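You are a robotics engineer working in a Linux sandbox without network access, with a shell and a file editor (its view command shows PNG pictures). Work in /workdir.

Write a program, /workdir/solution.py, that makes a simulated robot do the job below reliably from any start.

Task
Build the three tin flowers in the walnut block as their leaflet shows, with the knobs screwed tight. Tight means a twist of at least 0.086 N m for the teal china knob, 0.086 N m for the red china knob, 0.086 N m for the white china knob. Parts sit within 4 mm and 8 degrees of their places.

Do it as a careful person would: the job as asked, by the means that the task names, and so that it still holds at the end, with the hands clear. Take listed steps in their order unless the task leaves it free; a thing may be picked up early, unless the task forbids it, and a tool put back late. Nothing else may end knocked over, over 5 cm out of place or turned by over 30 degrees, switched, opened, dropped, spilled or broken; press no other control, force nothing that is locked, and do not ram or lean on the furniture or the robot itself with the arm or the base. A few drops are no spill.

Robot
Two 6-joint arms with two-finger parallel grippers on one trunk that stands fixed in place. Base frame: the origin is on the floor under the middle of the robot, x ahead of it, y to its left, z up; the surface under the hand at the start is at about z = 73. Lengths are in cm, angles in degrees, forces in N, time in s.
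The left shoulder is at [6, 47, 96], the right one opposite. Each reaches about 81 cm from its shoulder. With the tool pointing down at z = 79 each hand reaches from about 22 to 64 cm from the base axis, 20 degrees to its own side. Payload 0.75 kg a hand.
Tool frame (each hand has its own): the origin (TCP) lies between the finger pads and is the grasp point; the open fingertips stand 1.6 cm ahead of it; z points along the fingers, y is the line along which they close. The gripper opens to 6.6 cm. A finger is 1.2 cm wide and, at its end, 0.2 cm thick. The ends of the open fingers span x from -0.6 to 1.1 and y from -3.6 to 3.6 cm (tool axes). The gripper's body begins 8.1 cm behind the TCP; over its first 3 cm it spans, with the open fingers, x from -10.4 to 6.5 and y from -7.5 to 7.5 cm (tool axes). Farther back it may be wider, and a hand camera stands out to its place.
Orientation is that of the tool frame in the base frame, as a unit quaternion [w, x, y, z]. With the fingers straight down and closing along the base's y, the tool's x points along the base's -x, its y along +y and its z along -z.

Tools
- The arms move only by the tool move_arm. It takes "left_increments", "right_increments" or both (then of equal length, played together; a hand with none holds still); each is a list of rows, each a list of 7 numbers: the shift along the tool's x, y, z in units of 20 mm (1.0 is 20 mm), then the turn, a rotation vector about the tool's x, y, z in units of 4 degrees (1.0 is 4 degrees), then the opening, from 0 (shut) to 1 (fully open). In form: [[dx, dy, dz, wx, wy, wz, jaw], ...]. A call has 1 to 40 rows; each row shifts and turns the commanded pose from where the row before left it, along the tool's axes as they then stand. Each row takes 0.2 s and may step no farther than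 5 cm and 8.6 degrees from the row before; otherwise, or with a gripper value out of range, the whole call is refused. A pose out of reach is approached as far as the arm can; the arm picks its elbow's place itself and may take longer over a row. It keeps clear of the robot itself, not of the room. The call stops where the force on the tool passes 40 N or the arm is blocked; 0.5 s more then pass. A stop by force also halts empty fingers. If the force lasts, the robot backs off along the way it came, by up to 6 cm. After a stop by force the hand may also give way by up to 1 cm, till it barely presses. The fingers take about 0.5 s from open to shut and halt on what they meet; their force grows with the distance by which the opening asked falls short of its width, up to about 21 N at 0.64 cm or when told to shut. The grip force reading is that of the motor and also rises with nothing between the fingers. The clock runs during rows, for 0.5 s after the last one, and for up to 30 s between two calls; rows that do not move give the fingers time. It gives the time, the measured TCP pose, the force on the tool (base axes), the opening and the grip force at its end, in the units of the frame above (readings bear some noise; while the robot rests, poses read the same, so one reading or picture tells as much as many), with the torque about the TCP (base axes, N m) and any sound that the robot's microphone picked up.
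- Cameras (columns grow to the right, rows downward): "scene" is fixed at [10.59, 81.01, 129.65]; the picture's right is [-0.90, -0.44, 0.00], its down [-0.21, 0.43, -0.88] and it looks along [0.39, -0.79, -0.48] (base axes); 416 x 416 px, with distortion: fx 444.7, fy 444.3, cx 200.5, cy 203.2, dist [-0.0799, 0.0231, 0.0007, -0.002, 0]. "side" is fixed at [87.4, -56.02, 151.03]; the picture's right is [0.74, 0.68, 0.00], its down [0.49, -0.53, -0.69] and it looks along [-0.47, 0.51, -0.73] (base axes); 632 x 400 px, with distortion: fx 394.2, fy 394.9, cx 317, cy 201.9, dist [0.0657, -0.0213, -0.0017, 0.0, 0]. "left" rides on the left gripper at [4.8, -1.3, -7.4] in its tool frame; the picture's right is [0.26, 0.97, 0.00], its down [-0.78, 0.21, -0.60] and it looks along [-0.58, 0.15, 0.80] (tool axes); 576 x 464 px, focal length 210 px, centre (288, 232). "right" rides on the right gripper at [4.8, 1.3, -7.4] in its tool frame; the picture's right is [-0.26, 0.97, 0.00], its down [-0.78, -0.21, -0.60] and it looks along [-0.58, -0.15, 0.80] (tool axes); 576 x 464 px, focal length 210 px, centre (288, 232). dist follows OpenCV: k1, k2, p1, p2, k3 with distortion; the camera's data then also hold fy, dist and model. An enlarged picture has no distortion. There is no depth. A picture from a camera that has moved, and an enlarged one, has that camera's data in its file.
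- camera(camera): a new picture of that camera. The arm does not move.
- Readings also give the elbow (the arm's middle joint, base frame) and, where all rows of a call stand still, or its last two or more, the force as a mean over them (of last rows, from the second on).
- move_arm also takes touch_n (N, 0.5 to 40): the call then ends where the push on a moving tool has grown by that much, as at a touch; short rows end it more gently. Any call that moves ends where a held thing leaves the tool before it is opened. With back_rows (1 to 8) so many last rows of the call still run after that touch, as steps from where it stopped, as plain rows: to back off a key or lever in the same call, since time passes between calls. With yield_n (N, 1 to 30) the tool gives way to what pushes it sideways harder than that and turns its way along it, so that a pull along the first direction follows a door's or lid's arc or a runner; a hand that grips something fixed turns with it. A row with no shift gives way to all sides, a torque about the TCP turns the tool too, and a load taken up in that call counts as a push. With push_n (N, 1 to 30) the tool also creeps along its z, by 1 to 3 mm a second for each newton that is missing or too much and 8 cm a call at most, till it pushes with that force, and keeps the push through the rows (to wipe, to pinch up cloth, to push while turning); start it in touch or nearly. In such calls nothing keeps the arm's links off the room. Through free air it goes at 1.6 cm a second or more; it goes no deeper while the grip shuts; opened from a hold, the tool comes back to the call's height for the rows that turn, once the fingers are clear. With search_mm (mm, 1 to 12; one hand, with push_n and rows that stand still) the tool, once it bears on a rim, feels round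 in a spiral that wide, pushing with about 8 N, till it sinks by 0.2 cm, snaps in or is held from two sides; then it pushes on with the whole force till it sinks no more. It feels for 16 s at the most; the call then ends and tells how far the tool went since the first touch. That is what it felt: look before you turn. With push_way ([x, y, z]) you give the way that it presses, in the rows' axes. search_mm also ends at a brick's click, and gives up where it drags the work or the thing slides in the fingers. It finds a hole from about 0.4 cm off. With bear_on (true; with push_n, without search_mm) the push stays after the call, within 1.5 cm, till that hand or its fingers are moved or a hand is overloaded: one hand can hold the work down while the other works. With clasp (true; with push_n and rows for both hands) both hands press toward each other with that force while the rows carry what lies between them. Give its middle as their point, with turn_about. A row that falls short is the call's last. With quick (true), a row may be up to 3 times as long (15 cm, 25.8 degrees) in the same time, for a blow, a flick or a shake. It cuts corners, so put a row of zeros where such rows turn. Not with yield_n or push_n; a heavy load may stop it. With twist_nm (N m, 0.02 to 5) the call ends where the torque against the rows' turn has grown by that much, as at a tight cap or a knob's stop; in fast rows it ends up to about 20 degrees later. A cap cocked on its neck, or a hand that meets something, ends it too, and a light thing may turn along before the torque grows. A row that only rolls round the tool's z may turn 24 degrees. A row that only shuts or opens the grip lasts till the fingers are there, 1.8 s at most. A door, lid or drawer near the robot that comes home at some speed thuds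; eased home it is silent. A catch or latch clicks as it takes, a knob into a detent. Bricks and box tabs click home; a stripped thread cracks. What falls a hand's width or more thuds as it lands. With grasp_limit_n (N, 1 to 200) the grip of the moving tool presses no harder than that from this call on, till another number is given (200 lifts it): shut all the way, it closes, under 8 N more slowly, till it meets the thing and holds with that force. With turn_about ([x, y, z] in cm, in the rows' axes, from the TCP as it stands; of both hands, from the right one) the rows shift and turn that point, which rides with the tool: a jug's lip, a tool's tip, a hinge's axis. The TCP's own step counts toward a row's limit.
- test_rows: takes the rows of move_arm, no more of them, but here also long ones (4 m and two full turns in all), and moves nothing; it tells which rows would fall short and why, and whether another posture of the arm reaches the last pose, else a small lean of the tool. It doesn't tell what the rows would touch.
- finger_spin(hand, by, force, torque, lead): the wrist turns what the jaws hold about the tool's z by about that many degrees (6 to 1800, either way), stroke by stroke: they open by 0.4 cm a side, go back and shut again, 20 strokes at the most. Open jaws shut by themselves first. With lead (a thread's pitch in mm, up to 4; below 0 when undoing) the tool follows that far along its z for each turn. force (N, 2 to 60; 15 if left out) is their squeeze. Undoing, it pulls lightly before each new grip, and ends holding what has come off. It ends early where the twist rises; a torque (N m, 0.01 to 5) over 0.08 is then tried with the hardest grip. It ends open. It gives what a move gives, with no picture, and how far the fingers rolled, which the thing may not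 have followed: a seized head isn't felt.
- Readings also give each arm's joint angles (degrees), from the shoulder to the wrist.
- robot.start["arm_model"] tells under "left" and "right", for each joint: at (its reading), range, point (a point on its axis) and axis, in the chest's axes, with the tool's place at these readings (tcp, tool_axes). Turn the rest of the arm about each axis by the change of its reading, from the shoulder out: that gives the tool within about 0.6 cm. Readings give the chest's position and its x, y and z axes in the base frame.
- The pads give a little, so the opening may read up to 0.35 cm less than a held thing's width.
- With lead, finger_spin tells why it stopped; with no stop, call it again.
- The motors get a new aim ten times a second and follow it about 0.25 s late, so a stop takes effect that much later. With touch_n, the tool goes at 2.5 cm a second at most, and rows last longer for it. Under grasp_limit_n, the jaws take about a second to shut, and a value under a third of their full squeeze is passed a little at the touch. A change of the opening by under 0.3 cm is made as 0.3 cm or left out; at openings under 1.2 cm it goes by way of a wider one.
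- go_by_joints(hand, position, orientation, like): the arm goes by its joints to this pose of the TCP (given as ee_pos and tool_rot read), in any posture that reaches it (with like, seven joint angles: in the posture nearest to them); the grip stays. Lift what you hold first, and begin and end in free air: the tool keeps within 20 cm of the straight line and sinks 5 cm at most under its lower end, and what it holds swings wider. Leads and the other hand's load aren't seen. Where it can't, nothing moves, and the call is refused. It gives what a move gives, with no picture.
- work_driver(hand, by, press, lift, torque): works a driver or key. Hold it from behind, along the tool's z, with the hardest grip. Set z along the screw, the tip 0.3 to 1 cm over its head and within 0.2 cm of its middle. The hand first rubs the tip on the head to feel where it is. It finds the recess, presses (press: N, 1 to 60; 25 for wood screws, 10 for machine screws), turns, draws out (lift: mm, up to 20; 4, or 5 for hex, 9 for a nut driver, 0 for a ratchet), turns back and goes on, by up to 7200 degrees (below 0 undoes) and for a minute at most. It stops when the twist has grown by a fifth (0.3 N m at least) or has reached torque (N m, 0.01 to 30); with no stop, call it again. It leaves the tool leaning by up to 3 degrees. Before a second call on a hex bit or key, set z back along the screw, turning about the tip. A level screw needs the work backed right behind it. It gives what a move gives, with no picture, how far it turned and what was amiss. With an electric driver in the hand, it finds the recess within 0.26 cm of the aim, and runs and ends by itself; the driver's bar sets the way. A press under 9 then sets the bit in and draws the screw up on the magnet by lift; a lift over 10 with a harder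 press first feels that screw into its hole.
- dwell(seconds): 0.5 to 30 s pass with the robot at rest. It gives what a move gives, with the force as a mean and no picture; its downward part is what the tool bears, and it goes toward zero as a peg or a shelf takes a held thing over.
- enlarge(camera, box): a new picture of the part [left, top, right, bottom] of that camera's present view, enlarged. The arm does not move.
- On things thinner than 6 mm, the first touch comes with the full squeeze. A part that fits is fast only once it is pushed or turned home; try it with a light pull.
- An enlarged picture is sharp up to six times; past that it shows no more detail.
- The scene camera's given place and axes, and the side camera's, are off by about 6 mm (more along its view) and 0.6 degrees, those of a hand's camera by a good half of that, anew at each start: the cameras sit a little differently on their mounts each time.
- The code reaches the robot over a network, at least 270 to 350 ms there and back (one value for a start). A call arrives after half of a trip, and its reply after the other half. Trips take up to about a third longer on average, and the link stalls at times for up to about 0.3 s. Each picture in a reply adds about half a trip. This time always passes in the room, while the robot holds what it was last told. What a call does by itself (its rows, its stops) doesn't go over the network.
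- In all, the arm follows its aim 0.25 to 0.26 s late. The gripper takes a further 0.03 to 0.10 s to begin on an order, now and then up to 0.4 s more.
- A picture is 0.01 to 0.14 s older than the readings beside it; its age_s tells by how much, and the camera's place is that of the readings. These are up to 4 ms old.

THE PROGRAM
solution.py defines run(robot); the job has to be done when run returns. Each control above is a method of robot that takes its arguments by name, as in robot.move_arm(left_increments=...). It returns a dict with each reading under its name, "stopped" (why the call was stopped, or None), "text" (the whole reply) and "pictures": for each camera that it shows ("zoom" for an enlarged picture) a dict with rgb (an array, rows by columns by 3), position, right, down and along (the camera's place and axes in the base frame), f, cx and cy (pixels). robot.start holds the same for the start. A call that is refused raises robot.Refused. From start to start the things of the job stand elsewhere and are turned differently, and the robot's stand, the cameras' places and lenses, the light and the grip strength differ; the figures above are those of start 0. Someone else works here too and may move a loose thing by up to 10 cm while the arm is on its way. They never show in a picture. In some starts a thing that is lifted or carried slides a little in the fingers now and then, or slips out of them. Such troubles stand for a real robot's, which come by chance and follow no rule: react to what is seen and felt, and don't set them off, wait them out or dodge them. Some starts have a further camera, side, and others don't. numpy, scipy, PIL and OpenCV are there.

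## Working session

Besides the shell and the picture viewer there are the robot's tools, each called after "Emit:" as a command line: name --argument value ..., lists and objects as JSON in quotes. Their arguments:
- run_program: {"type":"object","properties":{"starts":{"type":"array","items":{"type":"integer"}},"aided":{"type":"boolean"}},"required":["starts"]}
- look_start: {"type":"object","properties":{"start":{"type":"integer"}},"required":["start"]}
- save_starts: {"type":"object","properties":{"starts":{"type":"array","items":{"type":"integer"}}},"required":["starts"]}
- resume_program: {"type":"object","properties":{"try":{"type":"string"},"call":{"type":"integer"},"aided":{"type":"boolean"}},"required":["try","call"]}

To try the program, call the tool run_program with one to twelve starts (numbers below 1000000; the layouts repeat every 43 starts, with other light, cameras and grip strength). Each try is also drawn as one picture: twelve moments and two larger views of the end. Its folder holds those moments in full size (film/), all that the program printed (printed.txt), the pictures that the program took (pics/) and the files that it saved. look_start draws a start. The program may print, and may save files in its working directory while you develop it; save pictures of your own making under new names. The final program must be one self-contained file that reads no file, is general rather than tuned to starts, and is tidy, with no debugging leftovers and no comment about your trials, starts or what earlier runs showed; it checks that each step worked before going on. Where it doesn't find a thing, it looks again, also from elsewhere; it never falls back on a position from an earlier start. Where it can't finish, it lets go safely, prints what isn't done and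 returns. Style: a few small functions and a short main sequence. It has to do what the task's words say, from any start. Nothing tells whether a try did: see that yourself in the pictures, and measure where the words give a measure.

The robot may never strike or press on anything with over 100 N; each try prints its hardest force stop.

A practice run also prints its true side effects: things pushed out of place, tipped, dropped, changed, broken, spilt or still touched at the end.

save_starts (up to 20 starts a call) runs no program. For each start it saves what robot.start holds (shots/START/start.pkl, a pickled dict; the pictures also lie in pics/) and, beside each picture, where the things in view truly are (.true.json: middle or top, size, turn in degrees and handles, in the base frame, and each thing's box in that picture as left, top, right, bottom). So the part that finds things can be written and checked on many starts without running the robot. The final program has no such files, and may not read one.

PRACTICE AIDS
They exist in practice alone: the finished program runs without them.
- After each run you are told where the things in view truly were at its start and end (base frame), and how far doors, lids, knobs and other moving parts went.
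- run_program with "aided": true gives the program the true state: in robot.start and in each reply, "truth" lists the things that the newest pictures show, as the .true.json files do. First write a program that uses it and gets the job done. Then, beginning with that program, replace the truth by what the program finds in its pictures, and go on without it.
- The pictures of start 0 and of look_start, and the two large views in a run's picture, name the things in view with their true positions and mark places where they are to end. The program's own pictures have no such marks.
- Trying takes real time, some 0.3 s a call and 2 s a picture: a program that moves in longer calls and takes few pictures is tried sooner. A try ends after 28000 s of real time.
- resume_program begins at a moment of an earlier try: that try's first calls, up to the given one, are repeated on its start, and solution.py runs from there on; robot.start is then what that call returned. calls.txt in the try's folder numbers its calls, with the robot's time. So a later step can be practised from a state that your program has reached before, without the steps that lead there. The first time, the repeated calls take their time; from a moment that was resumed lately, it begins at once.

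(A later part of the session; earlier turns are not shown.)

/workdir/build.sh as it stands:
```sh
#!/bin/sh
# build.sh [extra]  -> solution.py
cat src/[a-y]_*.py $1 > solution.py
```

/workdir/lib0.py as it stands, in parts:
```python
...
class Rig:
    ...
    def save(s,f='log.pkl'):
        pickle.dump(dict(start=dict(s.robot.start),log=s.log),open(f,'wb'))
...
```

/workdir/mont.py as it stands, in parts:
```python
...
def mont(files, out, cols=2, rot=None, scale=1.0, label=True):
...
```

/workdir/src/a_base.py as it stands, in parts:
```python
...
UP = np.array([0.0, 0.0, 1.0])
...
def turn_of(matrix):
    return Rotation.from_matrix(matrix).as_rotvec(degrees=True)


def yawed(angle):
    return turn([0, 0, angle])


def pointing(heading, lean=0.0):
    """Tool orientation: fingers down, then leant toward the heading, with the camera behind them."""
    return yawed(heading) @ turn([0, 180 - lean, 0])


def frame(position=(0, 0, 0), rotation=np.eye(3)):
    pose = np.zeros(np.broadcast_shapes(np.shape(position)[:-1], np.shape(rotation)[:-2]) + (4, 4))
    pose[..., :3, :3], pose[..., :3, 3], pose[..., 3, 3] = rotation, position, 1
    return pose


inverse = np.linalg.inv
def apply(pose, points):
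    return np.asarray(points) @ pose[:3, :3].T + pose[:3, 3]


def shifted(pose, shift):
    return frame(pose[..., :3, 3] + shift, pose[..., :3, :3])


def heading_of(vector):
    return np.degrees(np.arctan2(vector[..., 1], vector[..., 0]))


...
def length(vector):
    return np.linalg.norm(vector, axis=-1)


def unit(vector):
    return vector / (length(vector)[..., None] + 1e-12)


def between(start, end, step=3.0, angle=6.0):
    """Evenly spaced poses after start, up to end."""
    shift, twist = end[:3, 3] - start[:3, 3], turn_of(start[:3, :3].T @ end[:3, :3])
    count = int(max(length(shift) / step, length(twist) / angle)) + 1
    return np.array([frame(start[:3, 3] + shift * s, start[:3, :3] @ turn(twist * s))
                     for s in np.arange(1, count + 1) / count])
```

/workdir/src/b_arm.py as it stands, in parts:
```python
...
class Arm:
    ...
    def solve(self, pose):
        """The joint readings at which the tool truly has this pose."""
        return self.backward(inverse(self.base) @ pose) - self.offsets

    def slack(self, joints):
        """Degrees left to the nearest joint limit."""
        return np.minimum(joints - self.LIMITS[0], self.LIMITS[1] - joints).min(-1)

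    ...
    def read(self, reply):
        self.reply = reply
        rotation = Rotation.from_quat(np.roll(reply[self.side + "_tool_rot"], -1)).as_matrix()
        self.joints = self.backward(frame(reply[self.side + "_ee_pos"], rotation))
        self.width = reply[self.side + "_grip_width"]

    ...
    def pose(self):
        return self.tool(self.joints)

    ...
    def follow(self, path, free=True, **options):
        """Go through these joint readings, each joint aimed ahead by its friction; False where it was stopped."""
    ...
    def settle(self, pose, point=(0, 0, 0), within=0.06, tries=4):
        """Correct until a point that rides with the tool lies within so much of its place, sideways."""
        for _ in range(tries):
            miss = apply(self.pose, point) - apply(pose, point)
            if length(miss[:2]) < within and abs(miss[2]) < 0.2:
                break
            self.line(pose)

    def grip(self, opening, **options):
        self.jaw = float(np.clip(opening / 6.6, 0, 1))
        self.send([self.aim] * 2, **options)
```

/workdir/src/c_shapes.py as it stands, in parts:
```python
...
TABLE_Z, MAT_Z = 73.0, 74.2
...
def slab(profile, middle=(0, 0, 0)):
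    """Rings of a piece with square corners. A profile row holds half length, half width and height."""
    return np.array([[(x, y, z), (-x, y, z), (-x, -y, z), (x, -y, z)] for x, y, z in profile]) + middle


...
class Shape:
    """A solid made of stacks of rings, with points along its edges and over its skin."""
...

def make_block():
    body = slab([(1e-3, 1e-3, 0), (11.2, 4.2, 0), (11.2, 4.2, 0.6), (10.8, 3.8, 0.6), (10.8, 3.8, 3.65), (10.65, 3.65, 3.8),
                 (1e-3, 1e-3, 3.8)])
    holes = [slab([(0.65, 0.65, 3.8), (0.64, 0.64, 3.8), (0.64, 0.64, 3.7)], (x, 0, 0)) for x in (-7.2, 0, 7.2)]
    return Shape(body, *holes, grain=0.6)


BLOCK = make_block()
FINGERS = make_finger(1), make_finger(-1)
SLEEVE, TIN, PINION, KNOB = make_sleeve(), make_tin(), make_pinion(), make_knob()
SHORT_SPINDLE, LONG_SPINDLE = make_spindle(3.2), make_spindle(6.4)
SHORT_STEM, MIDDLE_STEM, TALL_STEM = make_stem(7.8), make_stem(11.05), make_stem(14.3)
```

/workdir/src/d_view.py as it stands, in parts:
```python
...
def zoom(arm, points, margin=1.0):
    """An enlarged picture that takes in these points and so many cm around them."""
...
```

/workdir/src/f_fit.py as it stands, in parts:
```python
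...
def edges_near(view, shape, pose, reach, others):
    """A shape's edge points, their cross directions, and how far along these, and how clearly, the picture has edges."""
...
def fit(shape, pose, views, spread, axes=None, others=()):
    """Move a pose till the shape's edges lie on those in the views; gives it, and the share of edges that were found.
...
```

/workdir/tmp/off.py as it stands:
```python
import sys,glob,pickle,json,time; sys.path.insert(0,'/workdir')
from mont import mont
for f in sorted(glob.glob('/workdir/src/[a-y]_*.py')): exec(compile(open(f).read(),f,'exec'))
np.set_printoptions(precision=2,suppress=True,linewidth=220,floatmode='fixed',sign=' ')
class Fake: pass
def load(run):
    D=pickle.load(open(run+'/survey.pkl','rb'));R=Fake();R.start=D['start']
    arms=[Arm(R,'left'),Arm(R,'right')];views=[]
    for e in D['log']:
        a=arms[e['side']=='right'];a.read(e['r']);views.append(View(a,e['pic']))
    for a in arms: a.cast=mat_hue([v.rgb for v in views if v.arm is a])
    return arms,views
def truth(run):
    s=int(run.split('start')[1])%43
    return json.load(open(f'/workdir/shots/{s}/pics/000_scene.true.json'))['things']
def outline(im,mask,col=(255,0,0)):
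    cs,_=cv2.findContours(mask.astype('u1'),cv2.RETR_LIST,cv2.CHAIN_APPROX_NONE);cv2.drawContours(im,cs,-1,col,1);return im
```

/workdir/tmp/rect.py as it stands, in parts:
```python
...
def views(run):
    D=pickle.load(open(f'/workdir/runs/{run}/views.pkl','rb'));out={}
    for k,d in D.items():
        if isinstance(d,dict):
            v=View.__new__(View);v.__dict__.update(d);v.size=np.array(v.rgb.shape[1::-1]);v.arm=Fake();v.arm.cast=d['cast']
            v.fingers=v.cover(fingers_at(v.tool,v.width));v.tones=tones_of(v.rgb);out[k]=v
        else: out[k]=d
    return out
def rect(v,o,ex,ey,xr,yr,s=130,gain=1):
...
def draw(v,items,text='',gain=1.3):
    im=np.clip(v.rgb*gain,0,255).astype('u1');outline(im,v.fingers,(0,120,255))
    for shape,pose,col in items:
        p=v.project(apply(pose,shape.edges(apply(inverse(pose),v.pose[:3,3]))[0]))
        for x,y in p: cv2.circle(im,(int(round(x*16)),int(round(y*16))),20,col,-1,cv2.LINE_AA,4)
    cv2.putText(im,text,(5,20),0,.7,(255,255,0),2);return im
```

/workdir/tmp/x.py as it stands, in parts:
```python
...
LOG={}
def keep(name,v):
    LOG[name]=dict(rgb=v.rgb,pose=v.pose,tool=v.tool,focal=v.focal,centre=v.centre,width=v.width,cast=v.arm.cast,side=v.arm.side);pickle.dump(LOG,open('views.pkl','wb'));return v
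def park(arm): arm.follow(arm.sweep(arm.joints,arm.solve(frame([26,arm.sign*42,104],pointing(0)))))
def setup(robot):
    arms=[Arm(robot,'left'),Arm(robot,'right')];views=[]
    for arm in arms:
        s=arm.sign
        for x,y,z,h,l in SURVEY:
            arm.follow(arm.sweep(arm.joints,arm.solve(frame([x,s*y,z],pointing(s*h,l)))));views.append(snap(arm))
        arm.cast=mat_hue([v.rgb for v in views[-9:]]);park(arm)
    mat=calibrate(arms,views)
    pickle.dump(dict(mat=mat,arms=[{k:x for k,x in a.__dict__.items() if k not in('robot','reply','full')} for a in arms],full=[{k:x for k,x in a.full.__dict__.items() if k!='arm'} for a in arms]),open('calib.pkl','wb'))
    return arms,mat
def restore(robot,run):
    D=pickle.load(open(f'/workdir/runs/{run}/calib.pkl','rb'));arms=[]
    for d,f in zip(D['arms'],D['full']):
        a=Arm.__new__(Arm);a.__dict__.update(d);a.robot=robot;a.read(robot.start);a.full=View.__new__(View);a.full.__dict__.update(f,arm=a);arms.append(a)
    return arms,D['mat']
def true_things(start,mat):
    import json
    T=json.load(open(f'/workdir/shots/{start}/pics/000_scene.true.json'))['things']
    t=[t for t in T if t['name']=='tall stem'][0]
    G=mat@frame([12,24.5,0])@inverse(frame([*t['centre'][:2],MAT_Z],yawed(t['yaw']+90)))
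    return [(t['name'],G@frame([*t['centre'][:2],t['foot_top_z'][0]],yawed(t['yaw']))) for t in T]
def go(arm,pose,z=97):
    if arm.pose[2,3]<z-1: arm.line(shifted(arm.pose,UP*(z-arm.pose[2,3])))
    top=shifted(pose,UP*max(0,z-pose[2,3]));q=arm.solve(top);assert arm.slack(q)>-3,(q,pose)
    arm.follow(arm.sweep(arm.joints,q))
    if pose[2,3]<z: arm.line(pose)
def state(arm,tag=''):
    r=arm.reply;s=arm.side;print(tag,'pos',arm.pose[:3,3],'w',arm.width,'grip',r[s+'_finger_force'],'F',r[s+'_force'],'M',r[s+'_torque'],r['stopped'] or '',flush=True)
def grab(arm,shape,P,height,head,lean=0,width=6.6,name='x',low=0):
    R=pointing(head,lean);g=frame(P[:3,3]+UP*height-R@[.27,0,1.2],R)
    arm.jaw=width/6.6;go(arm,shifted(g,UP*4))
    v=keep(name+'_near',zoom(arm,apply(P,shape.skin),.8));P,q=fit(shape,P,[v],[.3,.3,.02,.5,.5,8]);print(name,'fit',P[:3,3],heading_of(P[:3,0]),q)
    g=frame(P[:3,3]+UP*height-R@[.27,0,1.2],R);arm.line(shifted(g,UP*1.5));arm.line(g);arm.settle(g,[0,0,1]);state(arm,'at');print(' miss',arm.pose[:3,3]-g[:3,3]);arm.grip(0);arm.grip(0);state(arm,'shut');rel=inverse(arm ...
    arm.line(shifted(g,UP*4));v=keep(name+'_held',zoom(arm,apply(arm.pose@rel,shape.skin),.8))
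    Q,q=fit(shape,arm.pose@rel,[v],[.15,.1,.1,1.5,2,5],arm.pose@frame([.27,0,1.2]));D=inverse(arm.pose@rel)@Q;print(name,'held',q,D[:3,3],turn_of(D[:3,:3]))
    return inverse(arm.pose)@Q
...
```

View /workdir/tmp/a.png

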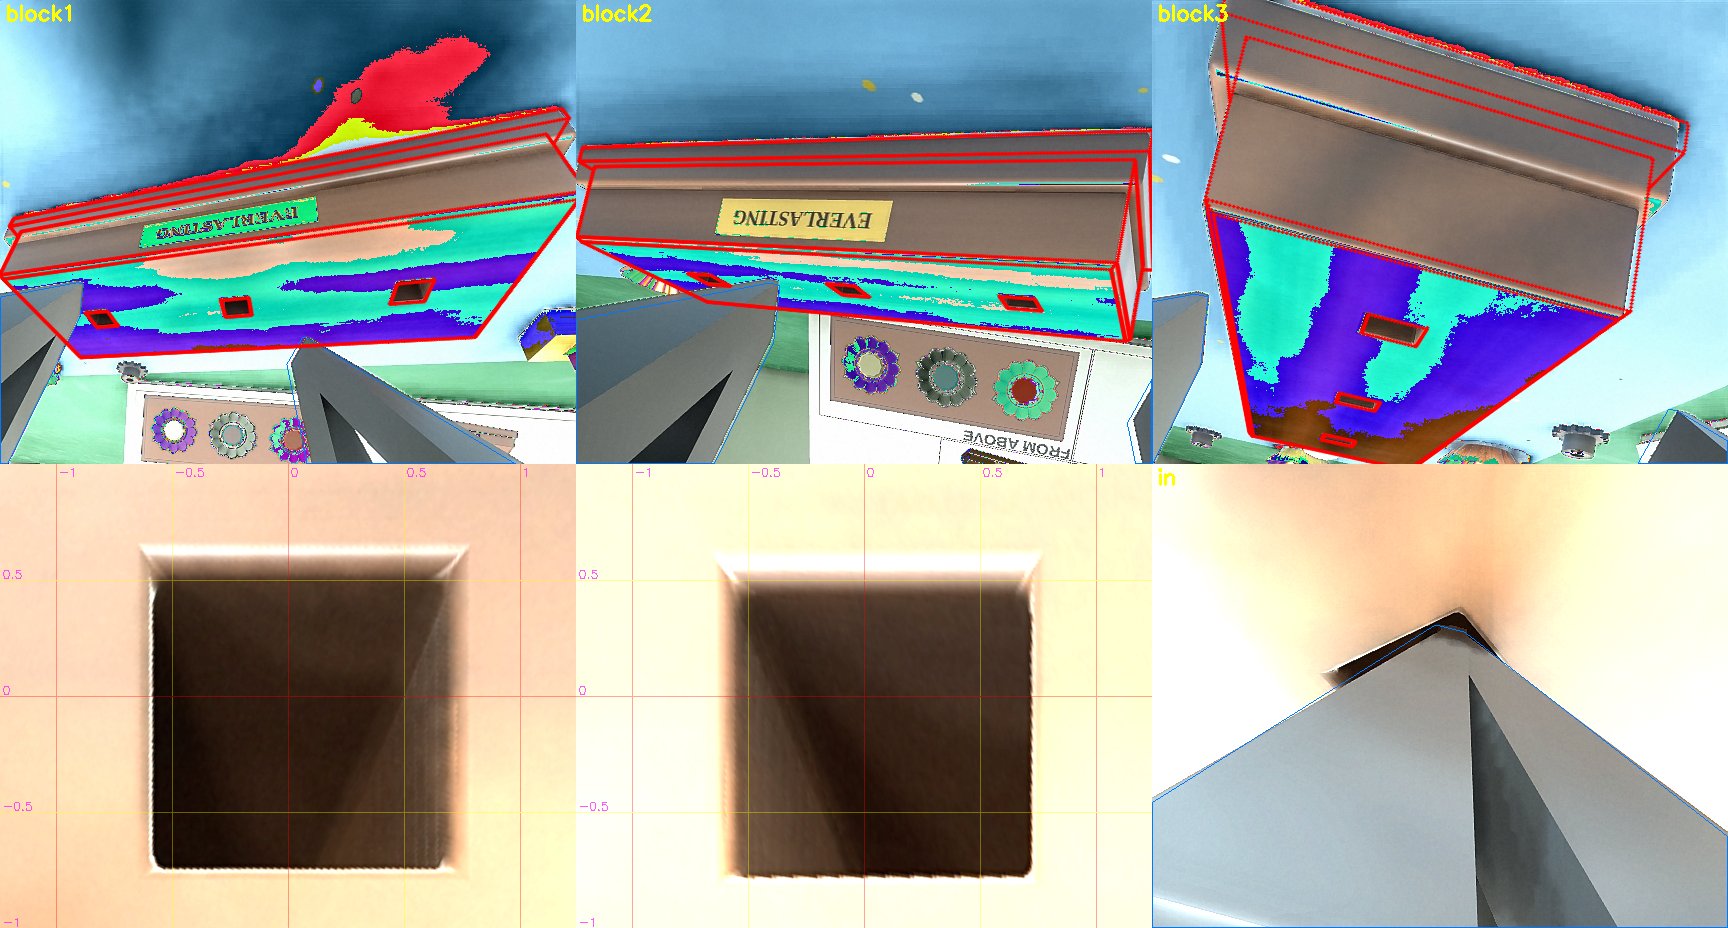

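```bash
cd /workdir/tmp && rm a.png && sed -i 's/np.clip(v.rgb\*gain/np.clip(v.rgb*float(gain)/' rect.py && cat > t8.py <<'E'
from rect import *
V=views('013_start3');ims=[];vs=[V[k] for k in('block0','block1','block2','block3','hole0','hole1','hole2','hole3')]
def f(p):
    body=slab([(1e-3,1e-3,0),(p[0],p[1],0),(p[0],p[1],p[2]),(p[3],p[4],p[5]),(p[3],p[4],p[6]),(p[3]-p[7],p[4]-p[7],3.8),(1e-3,1e-3,3.8)])
    return Shape(body,*[slab([(p[8]+.01,p[8]+.01,3.8),(p[8],p[8],3.8),(p[8],p[8],3.7)],(x,0,0)) for x in(-p[9],0,p[9])],grain=.6)
p=np.array([11.2,4.2,1.35,10.8,3.8,1.5,3.7,.1,.69,7.2]);B=V['B']
def score(p):
    s=f(p);return np.mean([(lambda r:(r[3]/(1+(r[2]/.05)**2)).max(1).mean())(edges_near(v,s,B,.2,[])) for v in vs])
for it in range(5):
    B,q=fit(f(p),B,vs,[.1,.1,.03,.1,.1,1]);best=score(p)
    for i in range(len(p)):
        for d in(.1,-.1,.04,-.04,.015,-.015):
            r=p.copy();r[i]+=d;s=score(r)
            if s>best+.001:best,p=s,r
    print(best,q,p,B[:3,3])
ims=[rect(V['block2'],apply(B,[0,-3.8,0]),B[:3,0],B[:3,2],(-11.5,11.5),(-.5,4.2),70,1.8),rect(V['block3'],apply(B,[-10.8,0,0]),-B[:3,1],B[:3,2],(-11.5,11.5),(-.5,4.2),70,1.8)]
mont(ims,'a.png',1,scale=1)
E
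python3 t8.py
```

```text
0.773269608400363 0.6676157882125887 [ 11.20   4.20   1.49  10.82   3.80   1.55   3.74   0.15   0.69   7.20] [ 47.52   0.13  74.24]
0.8066858295820889 0.7876888078775803 [ 11.20   4.16   1.51  10.82   3.80   1.55   3.74   0.15   0.65   7.20] [ 47.50   0.12  74.24]
0.807396481310412 0.8135316692942041 [ 11.20   4.16   1.51  10.82   3.80   1.55   3.74   0.15   0.65   7.20] [ 47.49   0.12  74.24]
0.8062234669629273 0.8135802728030611 [ 11.20   4.16   1.51  10.82   3.80   1.55   3.74   0.15   0.65   7.20] [ 47.49   0.12  74.24]
0.8067255537471449 0.8133555729149682 [ 11.20   4.16   1.51  10.82   3.80   1.55   3.74   0.15   0.65   7.20] [ 47.49   0.12  74.24]
```

View /workdir/tmp/a.png

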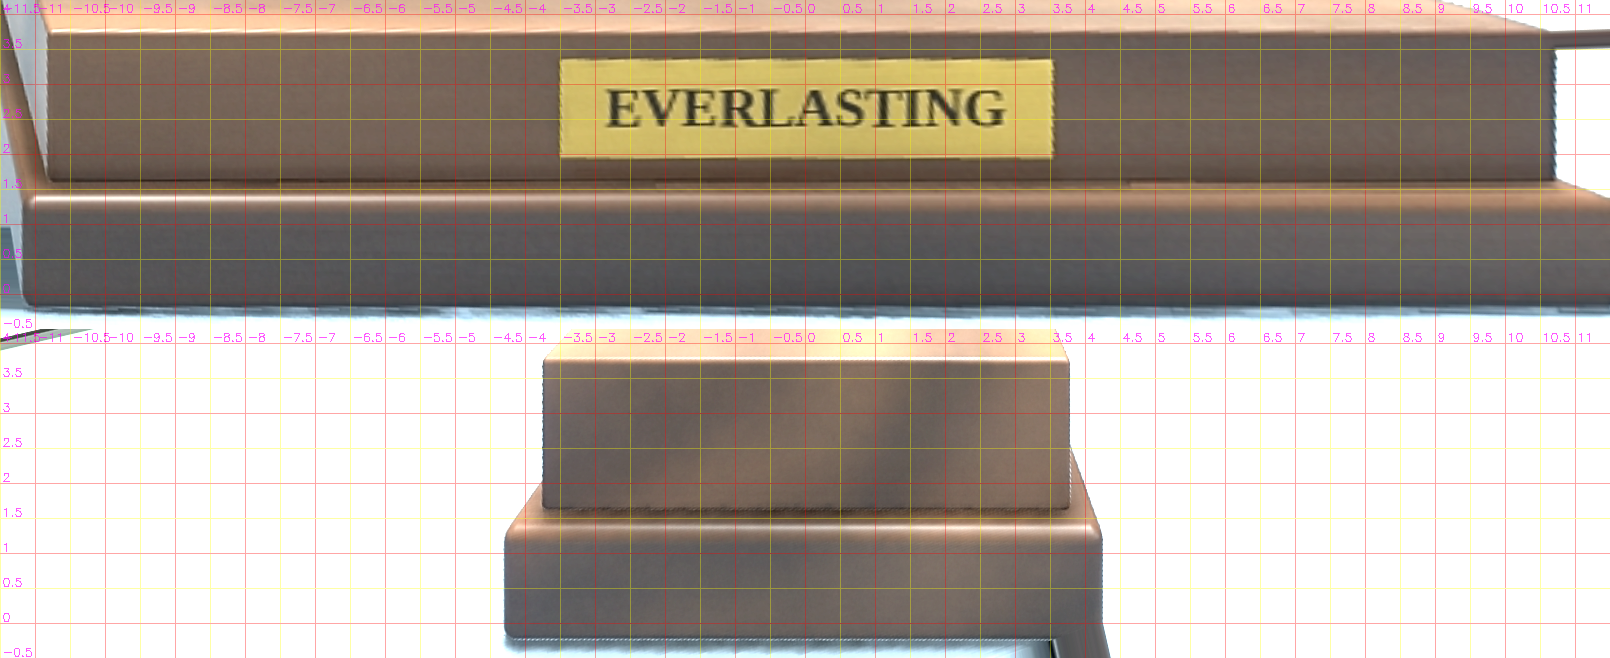

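```bash
cd /workdir
python3 - <<'E'
s=open('src/c_shapes.py').read()
a=s.index('def make_block');b=s.index('BLOCK = make')
s=s[:a]+'''def make_block():
    body = slab([(1e-3, 1e-3, 0), (11.2, 4.2, 0), (11.2, 4.2, 1.47), (10.8, 3.8, 1.58), (10.8, 3.8, 3.78),
                 (1e-3, 1e-3, 3.8)])
    holes = [slab([(0.72, 0.72, 3.8), (0.67, 0.67, 3.8), (0.63, 0.63, 3.6)], (x, 0, 0)) for x in (-7.2, 0, 7.2)]
    return Shape(body, *holes, grain=0.6)


'''+s[b:]
open('src/c_shapes.py','w').write(s)
s=open('exp/drag.py').read()
open('exp/common.py','a').write(s[:s.index('def run')])
E
cat > exp/drag.py <<'E'
def move(arm,shape,P,h,head,w,to,name):
    rel=grab(arm,shape,P,h,head,0,w,name)
    g=frame([*to,MAT_Z+.05])@frame(rotation=(arm.pose@rel)[:3,:3])@inverse(rel);go(arm,g,85);arm.grip(w);arm.line(shifted(g,UP*10))
def run(robot):
    arms,mat=restore(robot,'011_start3');T=true_things(3,mat);L,R=arms;B=T[0][1];LOG['B']=B
    move(R,PINION,T[5][1],.9,50,3.2,(33,-24),'pinion');move(R,KNOB,T[15][1],1.2,50,4,(40,-28),'knob');park(R)
    move(L,SLEEVE,T[12][1],1.6,33,3,(33,22),'sleeve')
    tip=np.array([.27,0,1.67]);rel=frame([-3.6,0,3.8],pointing(90,20))@frame(-tip);L.jaw=1
    go(L,shifted(B@rel,UP*4),90);v=keep('blockn',zoom(L,apply(B,[[-9,0,3.8],[2,0,3.8]]),2));B,q=fit(BLOCK,B,[v],[.3,.3,.02,.1,.1,1]);print('block',B[:3,3],heading_of(B[:3,0]),q)
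    g=B@rel;L.line(shifted(g,UP*.8));L.settle(shifted(g,UP*.8),tip)
    L.line(shifted(g,UP*-.6),step=.3,free=False);state(L,'in');print('  tip',apply(inverse(g)@L.pose,tip)-tip);L.grip(0);state(L,'shut')
    keep('in',zoom(L,apply(B,[[-9,0,3.8],[2,0,3.8]]),2));last=B
    for goal in (frame([42,0,MAT_Z],yawed(-50)),frame([33,0,MAT_Z],yawed(-90))):
        path=between(last,goal,.8,2);L.follow(L.solve(shifted(path@rel,UP*-.5)),free=False);last=goal;state(L,'drag');E=L.pose@inverse(rel);print('  block',E[:3,3],heading_of(E[:3,0]))
    L.grip(6.6);L.line(shifted(L.pose,UP*7));v=keep('end',zoom(L,apply(last,BLOCK.skin),0));B,q=fit(BLOCK,last,[v],[.5,.5,.02,.1,.1,3]);print('block',B[:3,3],heading_of(B[:3,0]),q)
    park(L);save(arms,mat,B=B)
E
python3 - <<'E'
s=open('/workdir/exp/common.py').read()
a=s.index("    pickle.dump(dict(mat=mat");b=s.index("    return arms,mat\n")
line=s[a:b]
s=s[:a]+"    save(arms,mat)\n"+s[b:]
s=s.replace("def setup(","def save(arms,mat,**more):\n"+line.replace("dict(mat=mat,","dict(mat=mat,more=more,")+"def setup(")
s=s.replace("    return arms,D['mat']","    MORE.update(D.get('more',{}));return arms,D['mat']").replace("LOG={}","LOG={};MORE={}")
s=s.replace("a.full.__dict__.items() if k!='arm'","a.full.__dict__.items() if k not in('arm','tones')")
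open('/workdir/exp/common.py','w').write(s)
E
cat exp/common.py exp/drag.py > tmp/x.py; ./build.sh tmp/x.py
```

```text
(no output)
```

Emit:
resume_program --try "011_start3" --call 38

```text
start 3: the program ran to its end; ended at 202 s after 63 calls; force stops 0; side effects: none; picture: runs/014_start3/film.png
truly, at the start (base frame, cm): walnut block middle [47.5, 0.0, 76.1], turned -90.0 degrees; middle stem middle [56.0, 31.0, 79.7], turned -90.0 degrees; leaf sleeve middle [43.0, 20.5, 75.3], turned 106.0 degrees; short green spindle middle [57.9, 36.3, 75.8], turned 104.0 degrees; copper tart tin middle [57.2, -20.4, 74.8], turned -151.0 degrees; dark pinion middle [35.9, -3.1, 74.8], turned -168.0 degrees; tall stem middle [56.0, 24.5, 81.3], turned -90.0 degrees; leaf sleeve middle [40.4, 33.7, 75.3], turned 157.0 degrees; long green spindle middle [33.3, 35.4, 77.4], turned -15.0 degrees; silver tart tin middle [56.7, -34.9, 74.8], turned -32.0 degrees; dark pinion middle [59.4, -11.1, 74.8], turned 89.0 degrees; short stem middle [56.0, 18.0, 78.1], turned -90.0 degrees; leaf sleeve middle [32.5, 11.6, 75.3], turned 33.0 degrees; brass tart tin middle [46.5, -36.5, 74.8], turned -95.0 degrees; dark pinion middle [38.5, -36.1, 74.8], turned 104.0 degrees; teal china knob middle [28.9, -10.9, 75.3], turned 10.0 degrees
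truly, at the end (base frame, cm): walnut block middle [33.8, 0.2, 76.1], turned -87.0 degrees; middle stem middle [56.0, 31.0, 79.7], turned -90.0 degrees; leaf sleeve middle [43.0, 20.5, 75.3], turned 106.0 degrees; short green spindle middle [57.9, 36.3, 75.8], turned 104.0 degrees; copper tart tin middle [57.2, -20.4, 74.8], turned -151.0 degrees; dark pinion middle [33.0, -24.0, 74.8], turned -168.0 degrees; tall stem middle [56.0, 24.5, 81.3], turned -90.0 degrees; leaf sleeve middle [40.4, 33.7, 75.3], turned 157.0 degrees; long green spindle middle [33.3, 35.4, 77.4], turned -15.0 degrees; silver tart tin middle [56.7, -34.9, 74.8], turned -32.0 degrees; dark pinion middle [59.4, -11.1, 74.8], turned 89.0 degrees; short stem middle [56.0, 18.0, 78.1], turned -90.0 degrees; leaf sleeve middle [33.1, 21.9, 75.3], turned 33.0 degrees; brass tart tin middle [46.5, -36.5, 74.8], turned -95.0 degrees; dark pinion middle [38.5, -36.1, 74.8], turned 104.0 degrees; teal china knob middle [39.9, -28.0, 75.3], turned 13.0 degrees
pinion fit [35.92 -3.07 74.2 ] -159.22534261660542 0.8171074548510872
at pos [36.1  -2.86 76.16] w 3.2 grip 0.0 F [1.1, 0.6, -1.7] M [0.1, -0.16, 0.04] 
 miss [ 0.01 -0.   -0.14]
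shut pos [36.09 -2.81 76.27] w 1.48 grip 33.0 F [1.2, 1.4, 0.5] M [0.01, -0.06, 0.01] 
pinion held 0.8409625545784242 [ 0.1  -0.04  0.05] [ 0.06 -0.46  0.3 ]
knob fit [ 28.88 -10.85  74.2 ] 9.919096078689385 0.8223673731073764
at pos [ 29.08 -10.67  76.64] w 3.96 grip 0.0 F [1.6, 2.9, -1.2] M [-0.32, 0.21, 0.04] 
 miss [ 0.02 -0.03  0.04]
shut pos [ 29.09 -10.65  76.66] w 2.48 grip 32.7 F [2.1, 1.4, -0.2] M [-0.23, 0.09, 0.06] 
knob held 0.8475243178141597 [-0.01  0.04  0.02] [-0.05  0.14  0.19]
sleeve fit [32.49 11.74 74.2 ] 33.124160077717605 0.8062107475499349
at pos [32.68 11.94 77.01] w 3.0 grip 0.0 F [-3.1, 3.2, -1.4] M [-0.25, -0.32, 0.02] 
 miss [-0.03  0.05  0.01]
shut pos [32.73 11.94 77.04] w 1.48 grip 32.6 F [-2.1, 4.1, -0.5] M [-0.36, -0.18, 0.04] 
sleeve held 0.827281709929144 [0.04 0.04 0.01] [-0.15 -0.26  0.  ]
block [47.47  0.13 74.19] -90.10112790634032 0.841425185852688
in pos [47.29  3.67 79.5 ] w 6.6 grip 0.5 F [0.0, 0.5, 3.8] M [0.15, 0.18, 0.11] 
  tip [-0.07 -0.07  0.19]
shut pos [47.3   3.68 79.51] w 5.88 grip 33.2 F [-1.0, 1.0, 3.7] M [-0.11, 0.24, -0.04] 
drag pos [40.06  2.67 79.52] w 5.92 grip 32.5 F [-0.4, 7.2, 2.4] M [0.03, -0.38, -0.39] 
  block [42.61  0.07 74.08] -51.13380611669502
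drag pos [33.57  3.88 79.52] w 5.92 grip 33.7 F [7.6, -12.0, 6.8] M [0.96, 0.05, 0.81] 
  block [34.1   0.22 74.12] -87.84367252644404
block [33.78  0.29 74.2 ] -86.6956076072671 0.7705485660236284
```

```bash
cd /workdir && tail -2 runs/014_start3/calls.txt
cat > exp/stems.py <<'E'
TIP=np.array([.27,0,1.2])
def run(robot):
    arms,mat=restore(robot,'014_start3');T=true_things(3,mat);L,R=arms;B=MORE['B'];S={}
    for name,shape,k,hx,head,lean,deep in(('short',SHORT_STEM,11,7.2,0,20,2.5),('middle',MIDDLE_STEM,1,-7.2,0,10,2.5),('tall',TALL_STEM,6,0,-45,10,2.5)):
        rel=grab(L,shape,T[k][1],shape.height-deep,head,lean,2.5,name)
        L.line(shifted(L.pose,UP*5));goal=B@frame([hx,0,.6]);hover=shifted(goal,UP*(3.2+1.2))
        go(L,hover@inverse(rel),min(L.pose[2,3],hover[2,3]+shape.height+5))
        for attempt in range(3):
            pts=np.r_[apply(L.pose@rel,shape.skin),apply(goal,[[0,0,3.2]])]
            v=keep(f'{name}_hover{attempt}',zoom(L,pts,1.5));Q,q=fit(shape,L.pose@rel,[v],[.1,.05,.05,1,1.5,3],L.pose@frame(TIP));D=inverse(L.pose@rel)@Q;rel=inverse(L.pose)@Q
            B2,q2=fit(BLOCK,B,[v],[.15,.15,.01,.01,.01,1],others=[(shape,Q)]);goal=B2@frame([hx,0,.6]);print(' held',q,D[:3,3],turn_of(D[:3,:3]),'block',q2,(goal[:3,3]-apply(B,[hx,0,.6])));B=B2
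            g=shifted(goal,UP*3.2)@inverse(rel);foot=rel[:3,3]
            L.line(shifted(g,UP*.4));L.settle(shifted(g,UP*.4),foot);print('  above',apply(L.pose,foot)-apply(g,foot))
            L.line(shifted(g,UP*-.8),step=.3,free=False);state(L,'in');e=apply(L.pose,foot)-apply(g,foot);print('  foot',e)
            if e[2]<-.45: break
            L.line(shifted(g,UP*1.2))
        L.line(shifted(g,UP*-3.5),step=.5,free=False);state(L,'home');print('  foot',apply(L.pose,foot)-apply(g,foot))
        L.grip(2.5);L.line(shifted(L.pose,UP*(deep+2)));v=keep(name+'_done',zoom(L,apply(goal,shape.skin),1.5));Q,q=fit(shape,goal,[v],[.05,.05,.2,1,1,2],shifted(goal,UP*2),[(BLOCK,B)]);D=inverse(goal)@Q;print(' done',q,D[:3,3],turn_of(D[:3,:3]));S[name]=Q
    go(L,shifted(L.pose,UP*3));park(L);save(arms,mat,B=B,S=S)
E
cat exp/common.py exp/stems.py > tmp/x.py; ./build.sh tmp/x.py
```

```text
100 196.7 s enlarge
101 201.8 s move_arm
```

Emit:
resume_program --try "014_start3" --call 101

```text
start 3: the program ran to its end; ended at 333 s after 72 calls; force stops 0; side effects: none; picture: runs/015_start3/film.png
truly, at the start (base frame, cm): walnut block middle [47.5, 0.0, 76.1], turned -90.0 degrees; middle stem middle [56.0, 31.0, 79.7], turned -90.0 degrees; leaf sleeve middle [43.0, 20.5, 75.3], turned 106.0 degrees; short green spindle middle [57.9, 36.3, 75.8], turned 104.0 degrees; copper tart tin middle [57.2, -20.4, 74.8], turned -151.0 degrees; dark pinion middle [35.9, -3.1, 74.8], turned -168.0 degrees; tall stem middle [56.0, 24.5, 81.3], turned -90.0 degrees; leaf sleeve middle [40.4, 33.7, 75.3], turned 157.0 degrees; long green spindle middle [33.3, 35.4, 77.4], turned -15.0 degrees; silver tart tin middle [56.7, -34.9, 74.8], turned -32.0 degrees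; dark pinion middle [59.4, -11.1, 74.8], turned 89.0 degrees; short stem middle [56.0, 18.0, 78.1], turned -90.0 degrees; leaf sleeve middle [32.5, 11.6, 75.3], turned 33.0 degrees; brass tart tin middle [46.5, -36.5, 74.8], turned -95.0 degrees; dark pinion middle [38.5, -36.1, 74.8], turned 104.0 degrees; teal china knob middle [28.9, -10.9, 75.3], turned 10.0 degrees
truly, at the end (base frame, cm): walnut block middle [33.9, 0.1, 76.1], turned -87.0 degrees; middle stem middle [33.5, 7.3, 81.3], turned -87.0 degrees; leaf sleeve middle [43.0, 20.5, 75.3], turned 106.0 degrees; short green spindle middle [57.9, 36.3, 75.8], turned 104.0 degrees; copper tart tin middle [57.2, -20.4, 74.8], turned -151.0 degrees; dark pinion middle [33.0, -24.0, 74.8], turned -168.0 degrees; tall stem middle [33.9, 0.1, 82.9], turned -87.0 degrees; leaf sleeve middle [40.4, 33.7, 75.3], turned 157.0 degrees; long green spindle middle [33.3, 35.4, 77.4], turned -15.0 degrees; silver tart tin middle [56.7, -34.9, 74.8], turned -32.0 degrees; dark pinion middle [59.4, -11.1, 74.8], turned 89.0 degrees; short stem middle [34.3, -7.1, 79.7], turned -87.0 degrees; leaf sleeve middle [33.1, 22.0, 75.3], turned 33.0 degrees; brass tart tin middle [46.5, -36.5, 74.8], turned -95.0 degrees; dark pinion middle [38.5, -36.1, 74.8], turned 104.0 degrees; teal china knob middle [39.9, -28.0, 75.3], turned 13.0 degrees
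short fit [55.98 18.1  74.2 ] -89.56676251239996 0.7692759831264463
at pos [55.87 18.12 80.79] w 2.48 grip 0.0 F [-2.1, 1.0, 0.7] M [0.31, 0.28, 0.07] 
 miss [0.05 0.02 0.07]
shut pos [55.89 18.09 80.81] w 0.44 grip 32.9 F [-0.5, 1.1, -0.6] M [0.07, 0.14, 0.02] 
short held 0.8366449613593793 [0.01 0.12 0.03] [ 1.09 -0.5   0.17]
 held 0.7999718644598638 [ 0.01 -0.04 -0.03] [ 0.01  0.06 -0.4 ] block 0.8740138734685046 [ 0.02 -0.01  0.  ]
  above [-0.03 -0.03  0.23]
in pos [34.11 -6.99 83.87] w 0.44 grip 33.0 F [-8.8, 21.6, -3.8] M [-0.39, -0.08, -0.07] 
  foot [-0.02 -0.02 -0.73]
home pos [34.26 -7.11 82.41] w 0.44 grip 32.6 F [-1.9, 2.0, 6.5] M [0.18, 0.0, 0.02] 
  foot [ 0.19 -0.19 -2.2 ]
 done 0.5582223612648709 [ 0.02  0.03 -0.1 ] [ 0.36  0.77 -0.07]
middle fit [55.99 31.11 74.2 ] -89.85731712446174 0.748825067858946
at pos [56.08 31.11 84.06] w 2.48 grip 0.1 F [-4.5, 2.0, -0.5] M [-0.08, -0.04, 0.03] 
 miss [ 0.04 -0.    0.08]
shut pos [56.1  31.1  84.09] w 0.48 grip 33.3 F [-3.9, 1.7, -1.4] M [-0.08, -0.12, 0.02] 
middle held 0.8287059617348904 [0.   0.15 0.03] [ 0.75 -0.29  0.87]
 held 0.807143518336122 [ 0.02 -0.04 -0.01] [-0.18 -0.07 -0.2 ] block 0.9063494764215578 [-0.01 -0.07 -0.  ]
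  above [ 0.01 -0.05  0.31]
in pos [33.47  7.43 87.05] w 0.48 grip 33.2 F [-0.3, 0.5, -0.4] M [0.2, 0.15, 0.01] 
  foot [-0.04  0.06 -0.81]
home pos [33.73  7.21 85.64] w 0.48 grip 33.4 F [-4.2, 7.7, 9.4] M [0.17, 0.01, -0.04] 
  foot [ 0.36 -0.31 -2.22]
 done 0.6222140078802874 [-0.01 -0.01 -0.13] [ 0.33  0.16 -0.03]
tall fit [55.98 24.6  74.2 ] -91.76665516625398 0.7449455415737196
at pos [56.02 24.55 87.06] w 2.48 grip 0.1 F [1.1, -1.4, -1.8] M [0.03, -0.33, -0.01] 
 miss [ 0.01 -0.   -0.17]
shut pos [55.98 24.6  87.08] w 0.48 grip 32.8 F [-2.4, 1.7, -0.3] M [-0.24, -0.35, 0.04] 
tall held 0.8136073033580341 [0.06 0.19 0.01] [ 0.67 -0.52  0.64]
 held 0.7470775104395275 [ 0.04 -0.05 -0.  ] [-0.25 -0.08  1.93] block 0.8039270852323204 [ 0.06  0.02 -0.  ]
  above [-0.04 -0.    0.46]
in pos [33.88  0.13 90.14] w 0.48 grip 33.2 F [0.9, -0.7, -0.1] M [0.06, 0.15, 0.02] 
  foot [ 0.05 -0.09 -0.73]
home pos [34.17 -0.25 88.69] w 0.48 grip 32.6 F [9.6, -16.5, 12.2] M [0.59, 0.2, 0.02] 
  foot [ 0.54 -0.73 -2.18]
 done 0.6693544868186945 [0.   0.02 0.12] [-0.15  0.12  0.  ]
```

```bash
cd /workdir && tail -1 runs/015_start3/calls.txt
cat > exp/thread.py <<'E'
TIP=np.array([.27,0,1.2])
def thread(arm,name,shape,rel,stem,P,stack,z,yaw,down,width):
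    goal=P@frame([0,0,z],yawed(yaw));top=stem.height-z
    g=shifted(goal,P[:3,2]*top)@inverse(rel);fw=-unit(g[:3,0]*[1,1,0])
    stand=shifted(g,UP*3.5+fw*3.5);go(arm,stand,max(stand[2,3],96))
    v=keep(name+'_stand',zoom(arm,np.r_[apply(arm.pose@rel,shape.skin),apply(P,[[0,0,stem.height],[0,0,z]])],.8))
    Q,q=fit(shape,arm.pose@rel,[v],[.1,.05,.05,1,1.5,3],arm.pose@frame(TIP));D=inverse(arm.pose@rel)@Q;rel=inverse(arm.pose)@Q
    P2,q2=fit(stem,P,[v],[.05,.05,.01,1,1,1],shifted(P,UP),[(shape,Q),(BLOCK,MORE['B'])]+stack);print(name,'held',round(q,2),D[:3,3],turn_of(D[:3,:3]),'tip',round(q2,2),apply(P2,[0,0,stem.height])-apply(P,[0,0,stem.height]));P=P2
    LOG[name+'_stand']['fits']=(Q,P)
    goal=P@frame([0,0,z],yawed(yaw));g=shifted(goal,P[:3,2]*top)@inverse(rel);foot=rel[:3,3];arm.line(shifted(g,UP*1.5))
    for attempt in range(3):
        arm.line(shifted(g,UP*.5));arm.settle(shifted(g,UP*.5),foot);a=apply(arm.pose,foot)-apply(g,foot)
        arm.line(shifted(g,UP*-.8),step=.3,free=False);e=apply(arm.pose,foot)-apply(g,foot);print('  above',a,'in',e,arm.reply[arm.side+'_force'])
        if e[2]<-.45: break
        arm.line(shifted(g,UP*1.2))
    down=min(down,top+.1);arm.line(shifted(g,-P[:3,2]*down),step=.6,free=False);print('  home',down,apply(arm.pose,foot)-apply(g,foot),arm.reply[arm.side+'_force'],arm.width)
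    arm.grip(width);arm.line(shifted(g,UP*3));v=keep(name+'_done',zoom(arm,apply(goal,shape.skin),1.5));Q,q=fit(shape,goal,[v],[.1,.1,.2,1,1,8],None,[(stem,P)]);D=inverse(goal)@Q;print('  done',round(q,2),D[:3,3],turn_of(D[:3,:3]),flush=True)
    stack.append((shape,Q));return P
def run(robot):
    arms,mat=restore(robot,'015_start3');T=true_things(3,mat);L,R=arms;B=MORE['B']
    stems=dict(short=SHORT_STEM,middle=MIDDLE_STEM,tall=TALL_STEM);S=dict(short=B@frame([7.2,0,1.6]),middle=B@frame([-7.2,0,1.6]),tall=B@frame([0,0,1.6]));K={k:[] for k in S}
    for n,P,yaw,lean,down in(('short',frame([33.1,22,MAT_Z],yawed(33)),30,15,1.5),('middle',T[7][1]@frame(rotation=yawed(180)),25,0,5),('tall',T[2][1]@frame(rotation=yawed(180)),-20,10,8)):
        rel=grab(L,SLEEVE,P,1.6,heading_of(P[:3,0]),lean,3,'sleeve_'+n);S[n]=thread(L,'sleeve_'+n,SLEEVE,rel,stems[n],S[n],K[n],3.2,yaw,down,2.6)
    for n,sh,P,h in(('middle',SHORT_SPINDLE,T[3][1],2.4),('tall',LONG_SPINDLE,T[8][1],5.6)):
        P=frame(P[:3,3],yawed(0));rel=grab(L,sh,P,h,-10,10,3.2,'spindle_'+n);rel=rel@frame(rotation=yawed(-heading_of((L.pose@rel)[:3,0])));S[n]=thread(L,'spindle_'+n,sh,rel,stems[n],S[n],K[n],5.4,50,9,3)
    park(L);Z=dict(short=5.4,middle=8.6,tall=11.8)
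    for n,k,lean,hd in(('short',13,10,25),('middle',4,20,29),('tall',9,15,28)):
        rel=grab(R,TIN,T[k][1],.9,hd,lean,6.6,'tin_'+n);d=heading_of((R.pose@rel)[:3,0])-hd+87+(10 if n=='middle' else 35);S[n]=thread(R,'tin_'+n,TIN,rel,stems[n],S[n],K[n],Z[n],round(d/30)*30,9,6.6)
    for n,P,lean,hd in(('short',frame([33,-24,MAT_Z],yawed(-160)),10,25),('middle',T[10][1]@frame(rotation=yawed(8)),20,29),('tall',T[14][1]@frame(rotation=yawed(8)),15,28)):
        rel=grab(R,PINION,P,1,hd,lean,3,'pinion_'+n);d=heading_of((R.pose@rel)[:3,0])-hd+87+(10 if n=='middle' else 35);S[n]=thread(R,'pinion_'+n,PINION,rel,stems[n],S[n],K[n],Z[n]+.2,round(d/30)*30,9,2.3)
    go(R,shifted(R.pose,UP*2));park(R);save(arms,mat,B=B,S=S,K={n:[p for s,p in K[n]] for n in K})
E
cat exp/common.py exp/thread.py > tmp/x.py; ./build.sh tmp/x.py
```

```text
173 332.3 s move_arm
```

Emit:
resume_program --try "015_start3" --call 173

```text
start 3: the program crashed; ended at 350 s after 10 calls; force stops 0; side effects: flowers leaves2 is still touched; picture: runs/016_start3/film.png
truly, at the start (base frame, cm): walnut block middle [47.5, 0.0, 76.1], turned -90.0 degrees; middle stem middle [56.0, 31.0, 79.7], turned -90.0 degrees; leaf sleeve middle [43.0, 20.5, 75.3], turned 106.0 degrees; short green spindle middle [57.9, 36.3, 75.8], turned 104.0 degrees; copper tart tin middle [57.2, -20.4, 74.8], turned -151.0 degrees; dark pinion middle [35.9, -3.1, 74.8], turned -168.0 degrees; tall stem middle [56.0, 24.5, 81.3], turned -90.0 degrees; leaf sleeve middle [40.4, 33.7, 75.3], turned 157.0 degrees; long green spindle middle [33.3, 35.4, 77.4], turned -15.0 degrees; silver tart tin middle [56.7, -34.9, 74.8], turned -32.0 degrees; dark pinion middle [59.4, -11.1, 74.8], turned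 89.0 degrees; short stem middle [56.0, 18.0, 78.1], turned -90.0 degrees; leaf sleeve middle [32.5, 11.6, 75.3], turned 33.0 degrees; brass tart tin middle [46.5, -36.5, 74.8], turned -95.0 degrees; dark pinion middle [38.5, -36.1, 74.8], turned 104.0 degrees; teal china knob middle [28.9, -10.9, 75.3], turned 10.0 degrees
truly, at the end (base frame, cm): walnut block middle [33.9, 0.1, 76.1], turned -87.0 degrees; middle stem middle [33.5, 7.3, 81.3], turned -87.0 degrees; leaf sleeve middle [43.0, 20.5, 75.3], turned 106.0 degrees; short green spindle middle [57.9, 36.3, 75.8], turned 104.0 degrees; copper tart tin middle [57.2, -20.4, 74.8], turned -151.0 degrees; dark pinion middle [33.0, -24.0, 74.8], turned -168.0 degrees; tall stem middle [33.9, 0.1, 82.9], turned -87.0 degrees; leaf sleeve middle [40.4, 33.7, 75.3], turned 157.0 degrees; long green spindle middle [33.3, 35.4, 77.4], turned -15.0 degrees; silver tart tin middle [56.7, -34.9, 74.8], turned -32.0 degrees; dark pinion middle [59.4, -11.1, 74.8], turned 89.0 degrees; short stem middle [34.3, -7.1, 79.7], turned -87.0 degrees; leaf sleeve middle [33.1, 21.9, 94.4], turned 33.0 degrees; brass tart tin middle [46.5, -36.5, 74.8], turned -95.0 degrees; dark pinion middle [38.5, -36.1, 74.8], turned 104.0 degrees; teal china knob middle [39.9, -28.0, 75.3], turned 13.0 degrees
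sleeve_short fit [33.13 22.09 74.2 ] 33.009676625563074 0.8039611624327716
at pos [33.1  22.05 77.03] w 2.96 grip 0.1 F [2.0, -1.6, -1.8] M [0.04, 0.12, 0.09] 
 miss [ 0.01 -0.01 -0.  ]
shut pos [33.12 22.06 77.04] w 1.48 grip 32.9 F [1.9, -3.2, -0.5] M [0.02, 0.08, 0.08] 
sleeve_short held 0.8160447212819968 [ 0.04 -0.01  0.04] [-0.01  0.11 -0.03]
Traceback (most recent call last):
  File "solution.py", line 673, in run
    rel=grab(L,SLEEVE,P,1.6,heading_of(P[:3,0]),lean,3,'sleeve_'+n);S[n]=thread(L,'sleeve_'+n,SLEEVE,rel,stems[n],S[n],K[n],3.2,yaw,down,2.6)
                                                                         ~~~~~~^^^^^^^^^^^^^^^^^^^^^^^^^^^^^^^^^^^^^^^^^^^^^^^^^^^^^^^^^^^^^^
  File "solution.py", line 655, in thread
    stand=shifted(g,UP*3.5+fw*3.5);go(arm,stand,max(stand[2,3],96))
                                   ~~^^^^^^^^^^^^^^^^^^^^^^^^^^^^^^
  File "solution.py", line 638, in go
    top=shifted(pose,UP*max(0,z-pose[2,3]));q=arm.solve(top);assert arm.slack(q)>-3,(q,pose)
                                                                    ^^^^^^^^^^^^^^^
AssertionError: (array([-61.3 ,  60.57,  11.26,  -1.71,  92.96,  -6.47]), array([[-0.53,  0.83,  0.14, 36.2 ],
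       [ 0.8 ,  0.55, -0.22, -9.83],
       [-0.26, -0.  , -0.97, 89.9 ],
       [ 0.  ,  0.  ,  0.  ,  1.  ]]))
```

```bash
cd /workdir && python3 - <<'E'
s=open('exp/common.py').read()
s=s.replace("""    if arm.pose[2,3]<z-1: arm.line(shifted(arm.pose,UP*(z-arm.pose[2,3])))
    top=shifted(pose,UP*max(0,z-pose[2,3]));q=arm.solve(top);assert arm.slack(q)>-3,(q,pose)
""","""    def pull(p):
        for i in range(20):
            if arm.solve(p)[2]>31: break
            p=shifted(p,unit((arm.shoulder-p[:3,3])*[1,1,0])*.5)
        return p
    if arm.pose[2,3]<z-1: arm.line(pull(shifted(arm.pose,UP*(z-arm.pose[2,3]))))
    top=pull(shifted(pose,UP*max(0,z-pose[2,3])));q=arm.solve(top);assert min(arm.slack(q),arm.slack(arm.solve(pose)))>-3,(q,pose)
""").replace("    if pose[2,3]<z: arm.line(pose)","    if length(top[:3,3]-pose[:3,3])>.1: arm.line(pose)")
open('exp/common.py','w').write(s)
s=open('exp/thread.py').read()
s=s.replace("30,15,1.5)","30,30,1.5)").replace("25,0,5)","25,5,5)").replace("-20,10,8)","-20,25,8)").replace("h,-10,10,3.2","h,-10,20,3.2")
s=s.replace("('middle',4,20,29),('tall',9,15,28)","('middle',4,30,29),('tall',9,20,28)").replace("20,29),('tall',T[14][1]@frame(rotation=yawed(8)),15,28)","30,29),('tall',T[14][1]@frame(rotation=yawed(8)),20,28)").replace("(10 if n=='middle' else 35)","(60 if n=='middle' else 50)")
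s=s.replace("fw*3.5);go","fw*(3.5+8*g[2,0]));go")
open('exp/thread.py','w').write(s)
E
cat exp/common.py exp/thread.py > tmp/x.py; ./build.sh tmp/x.py
```

```text
(no output)
```

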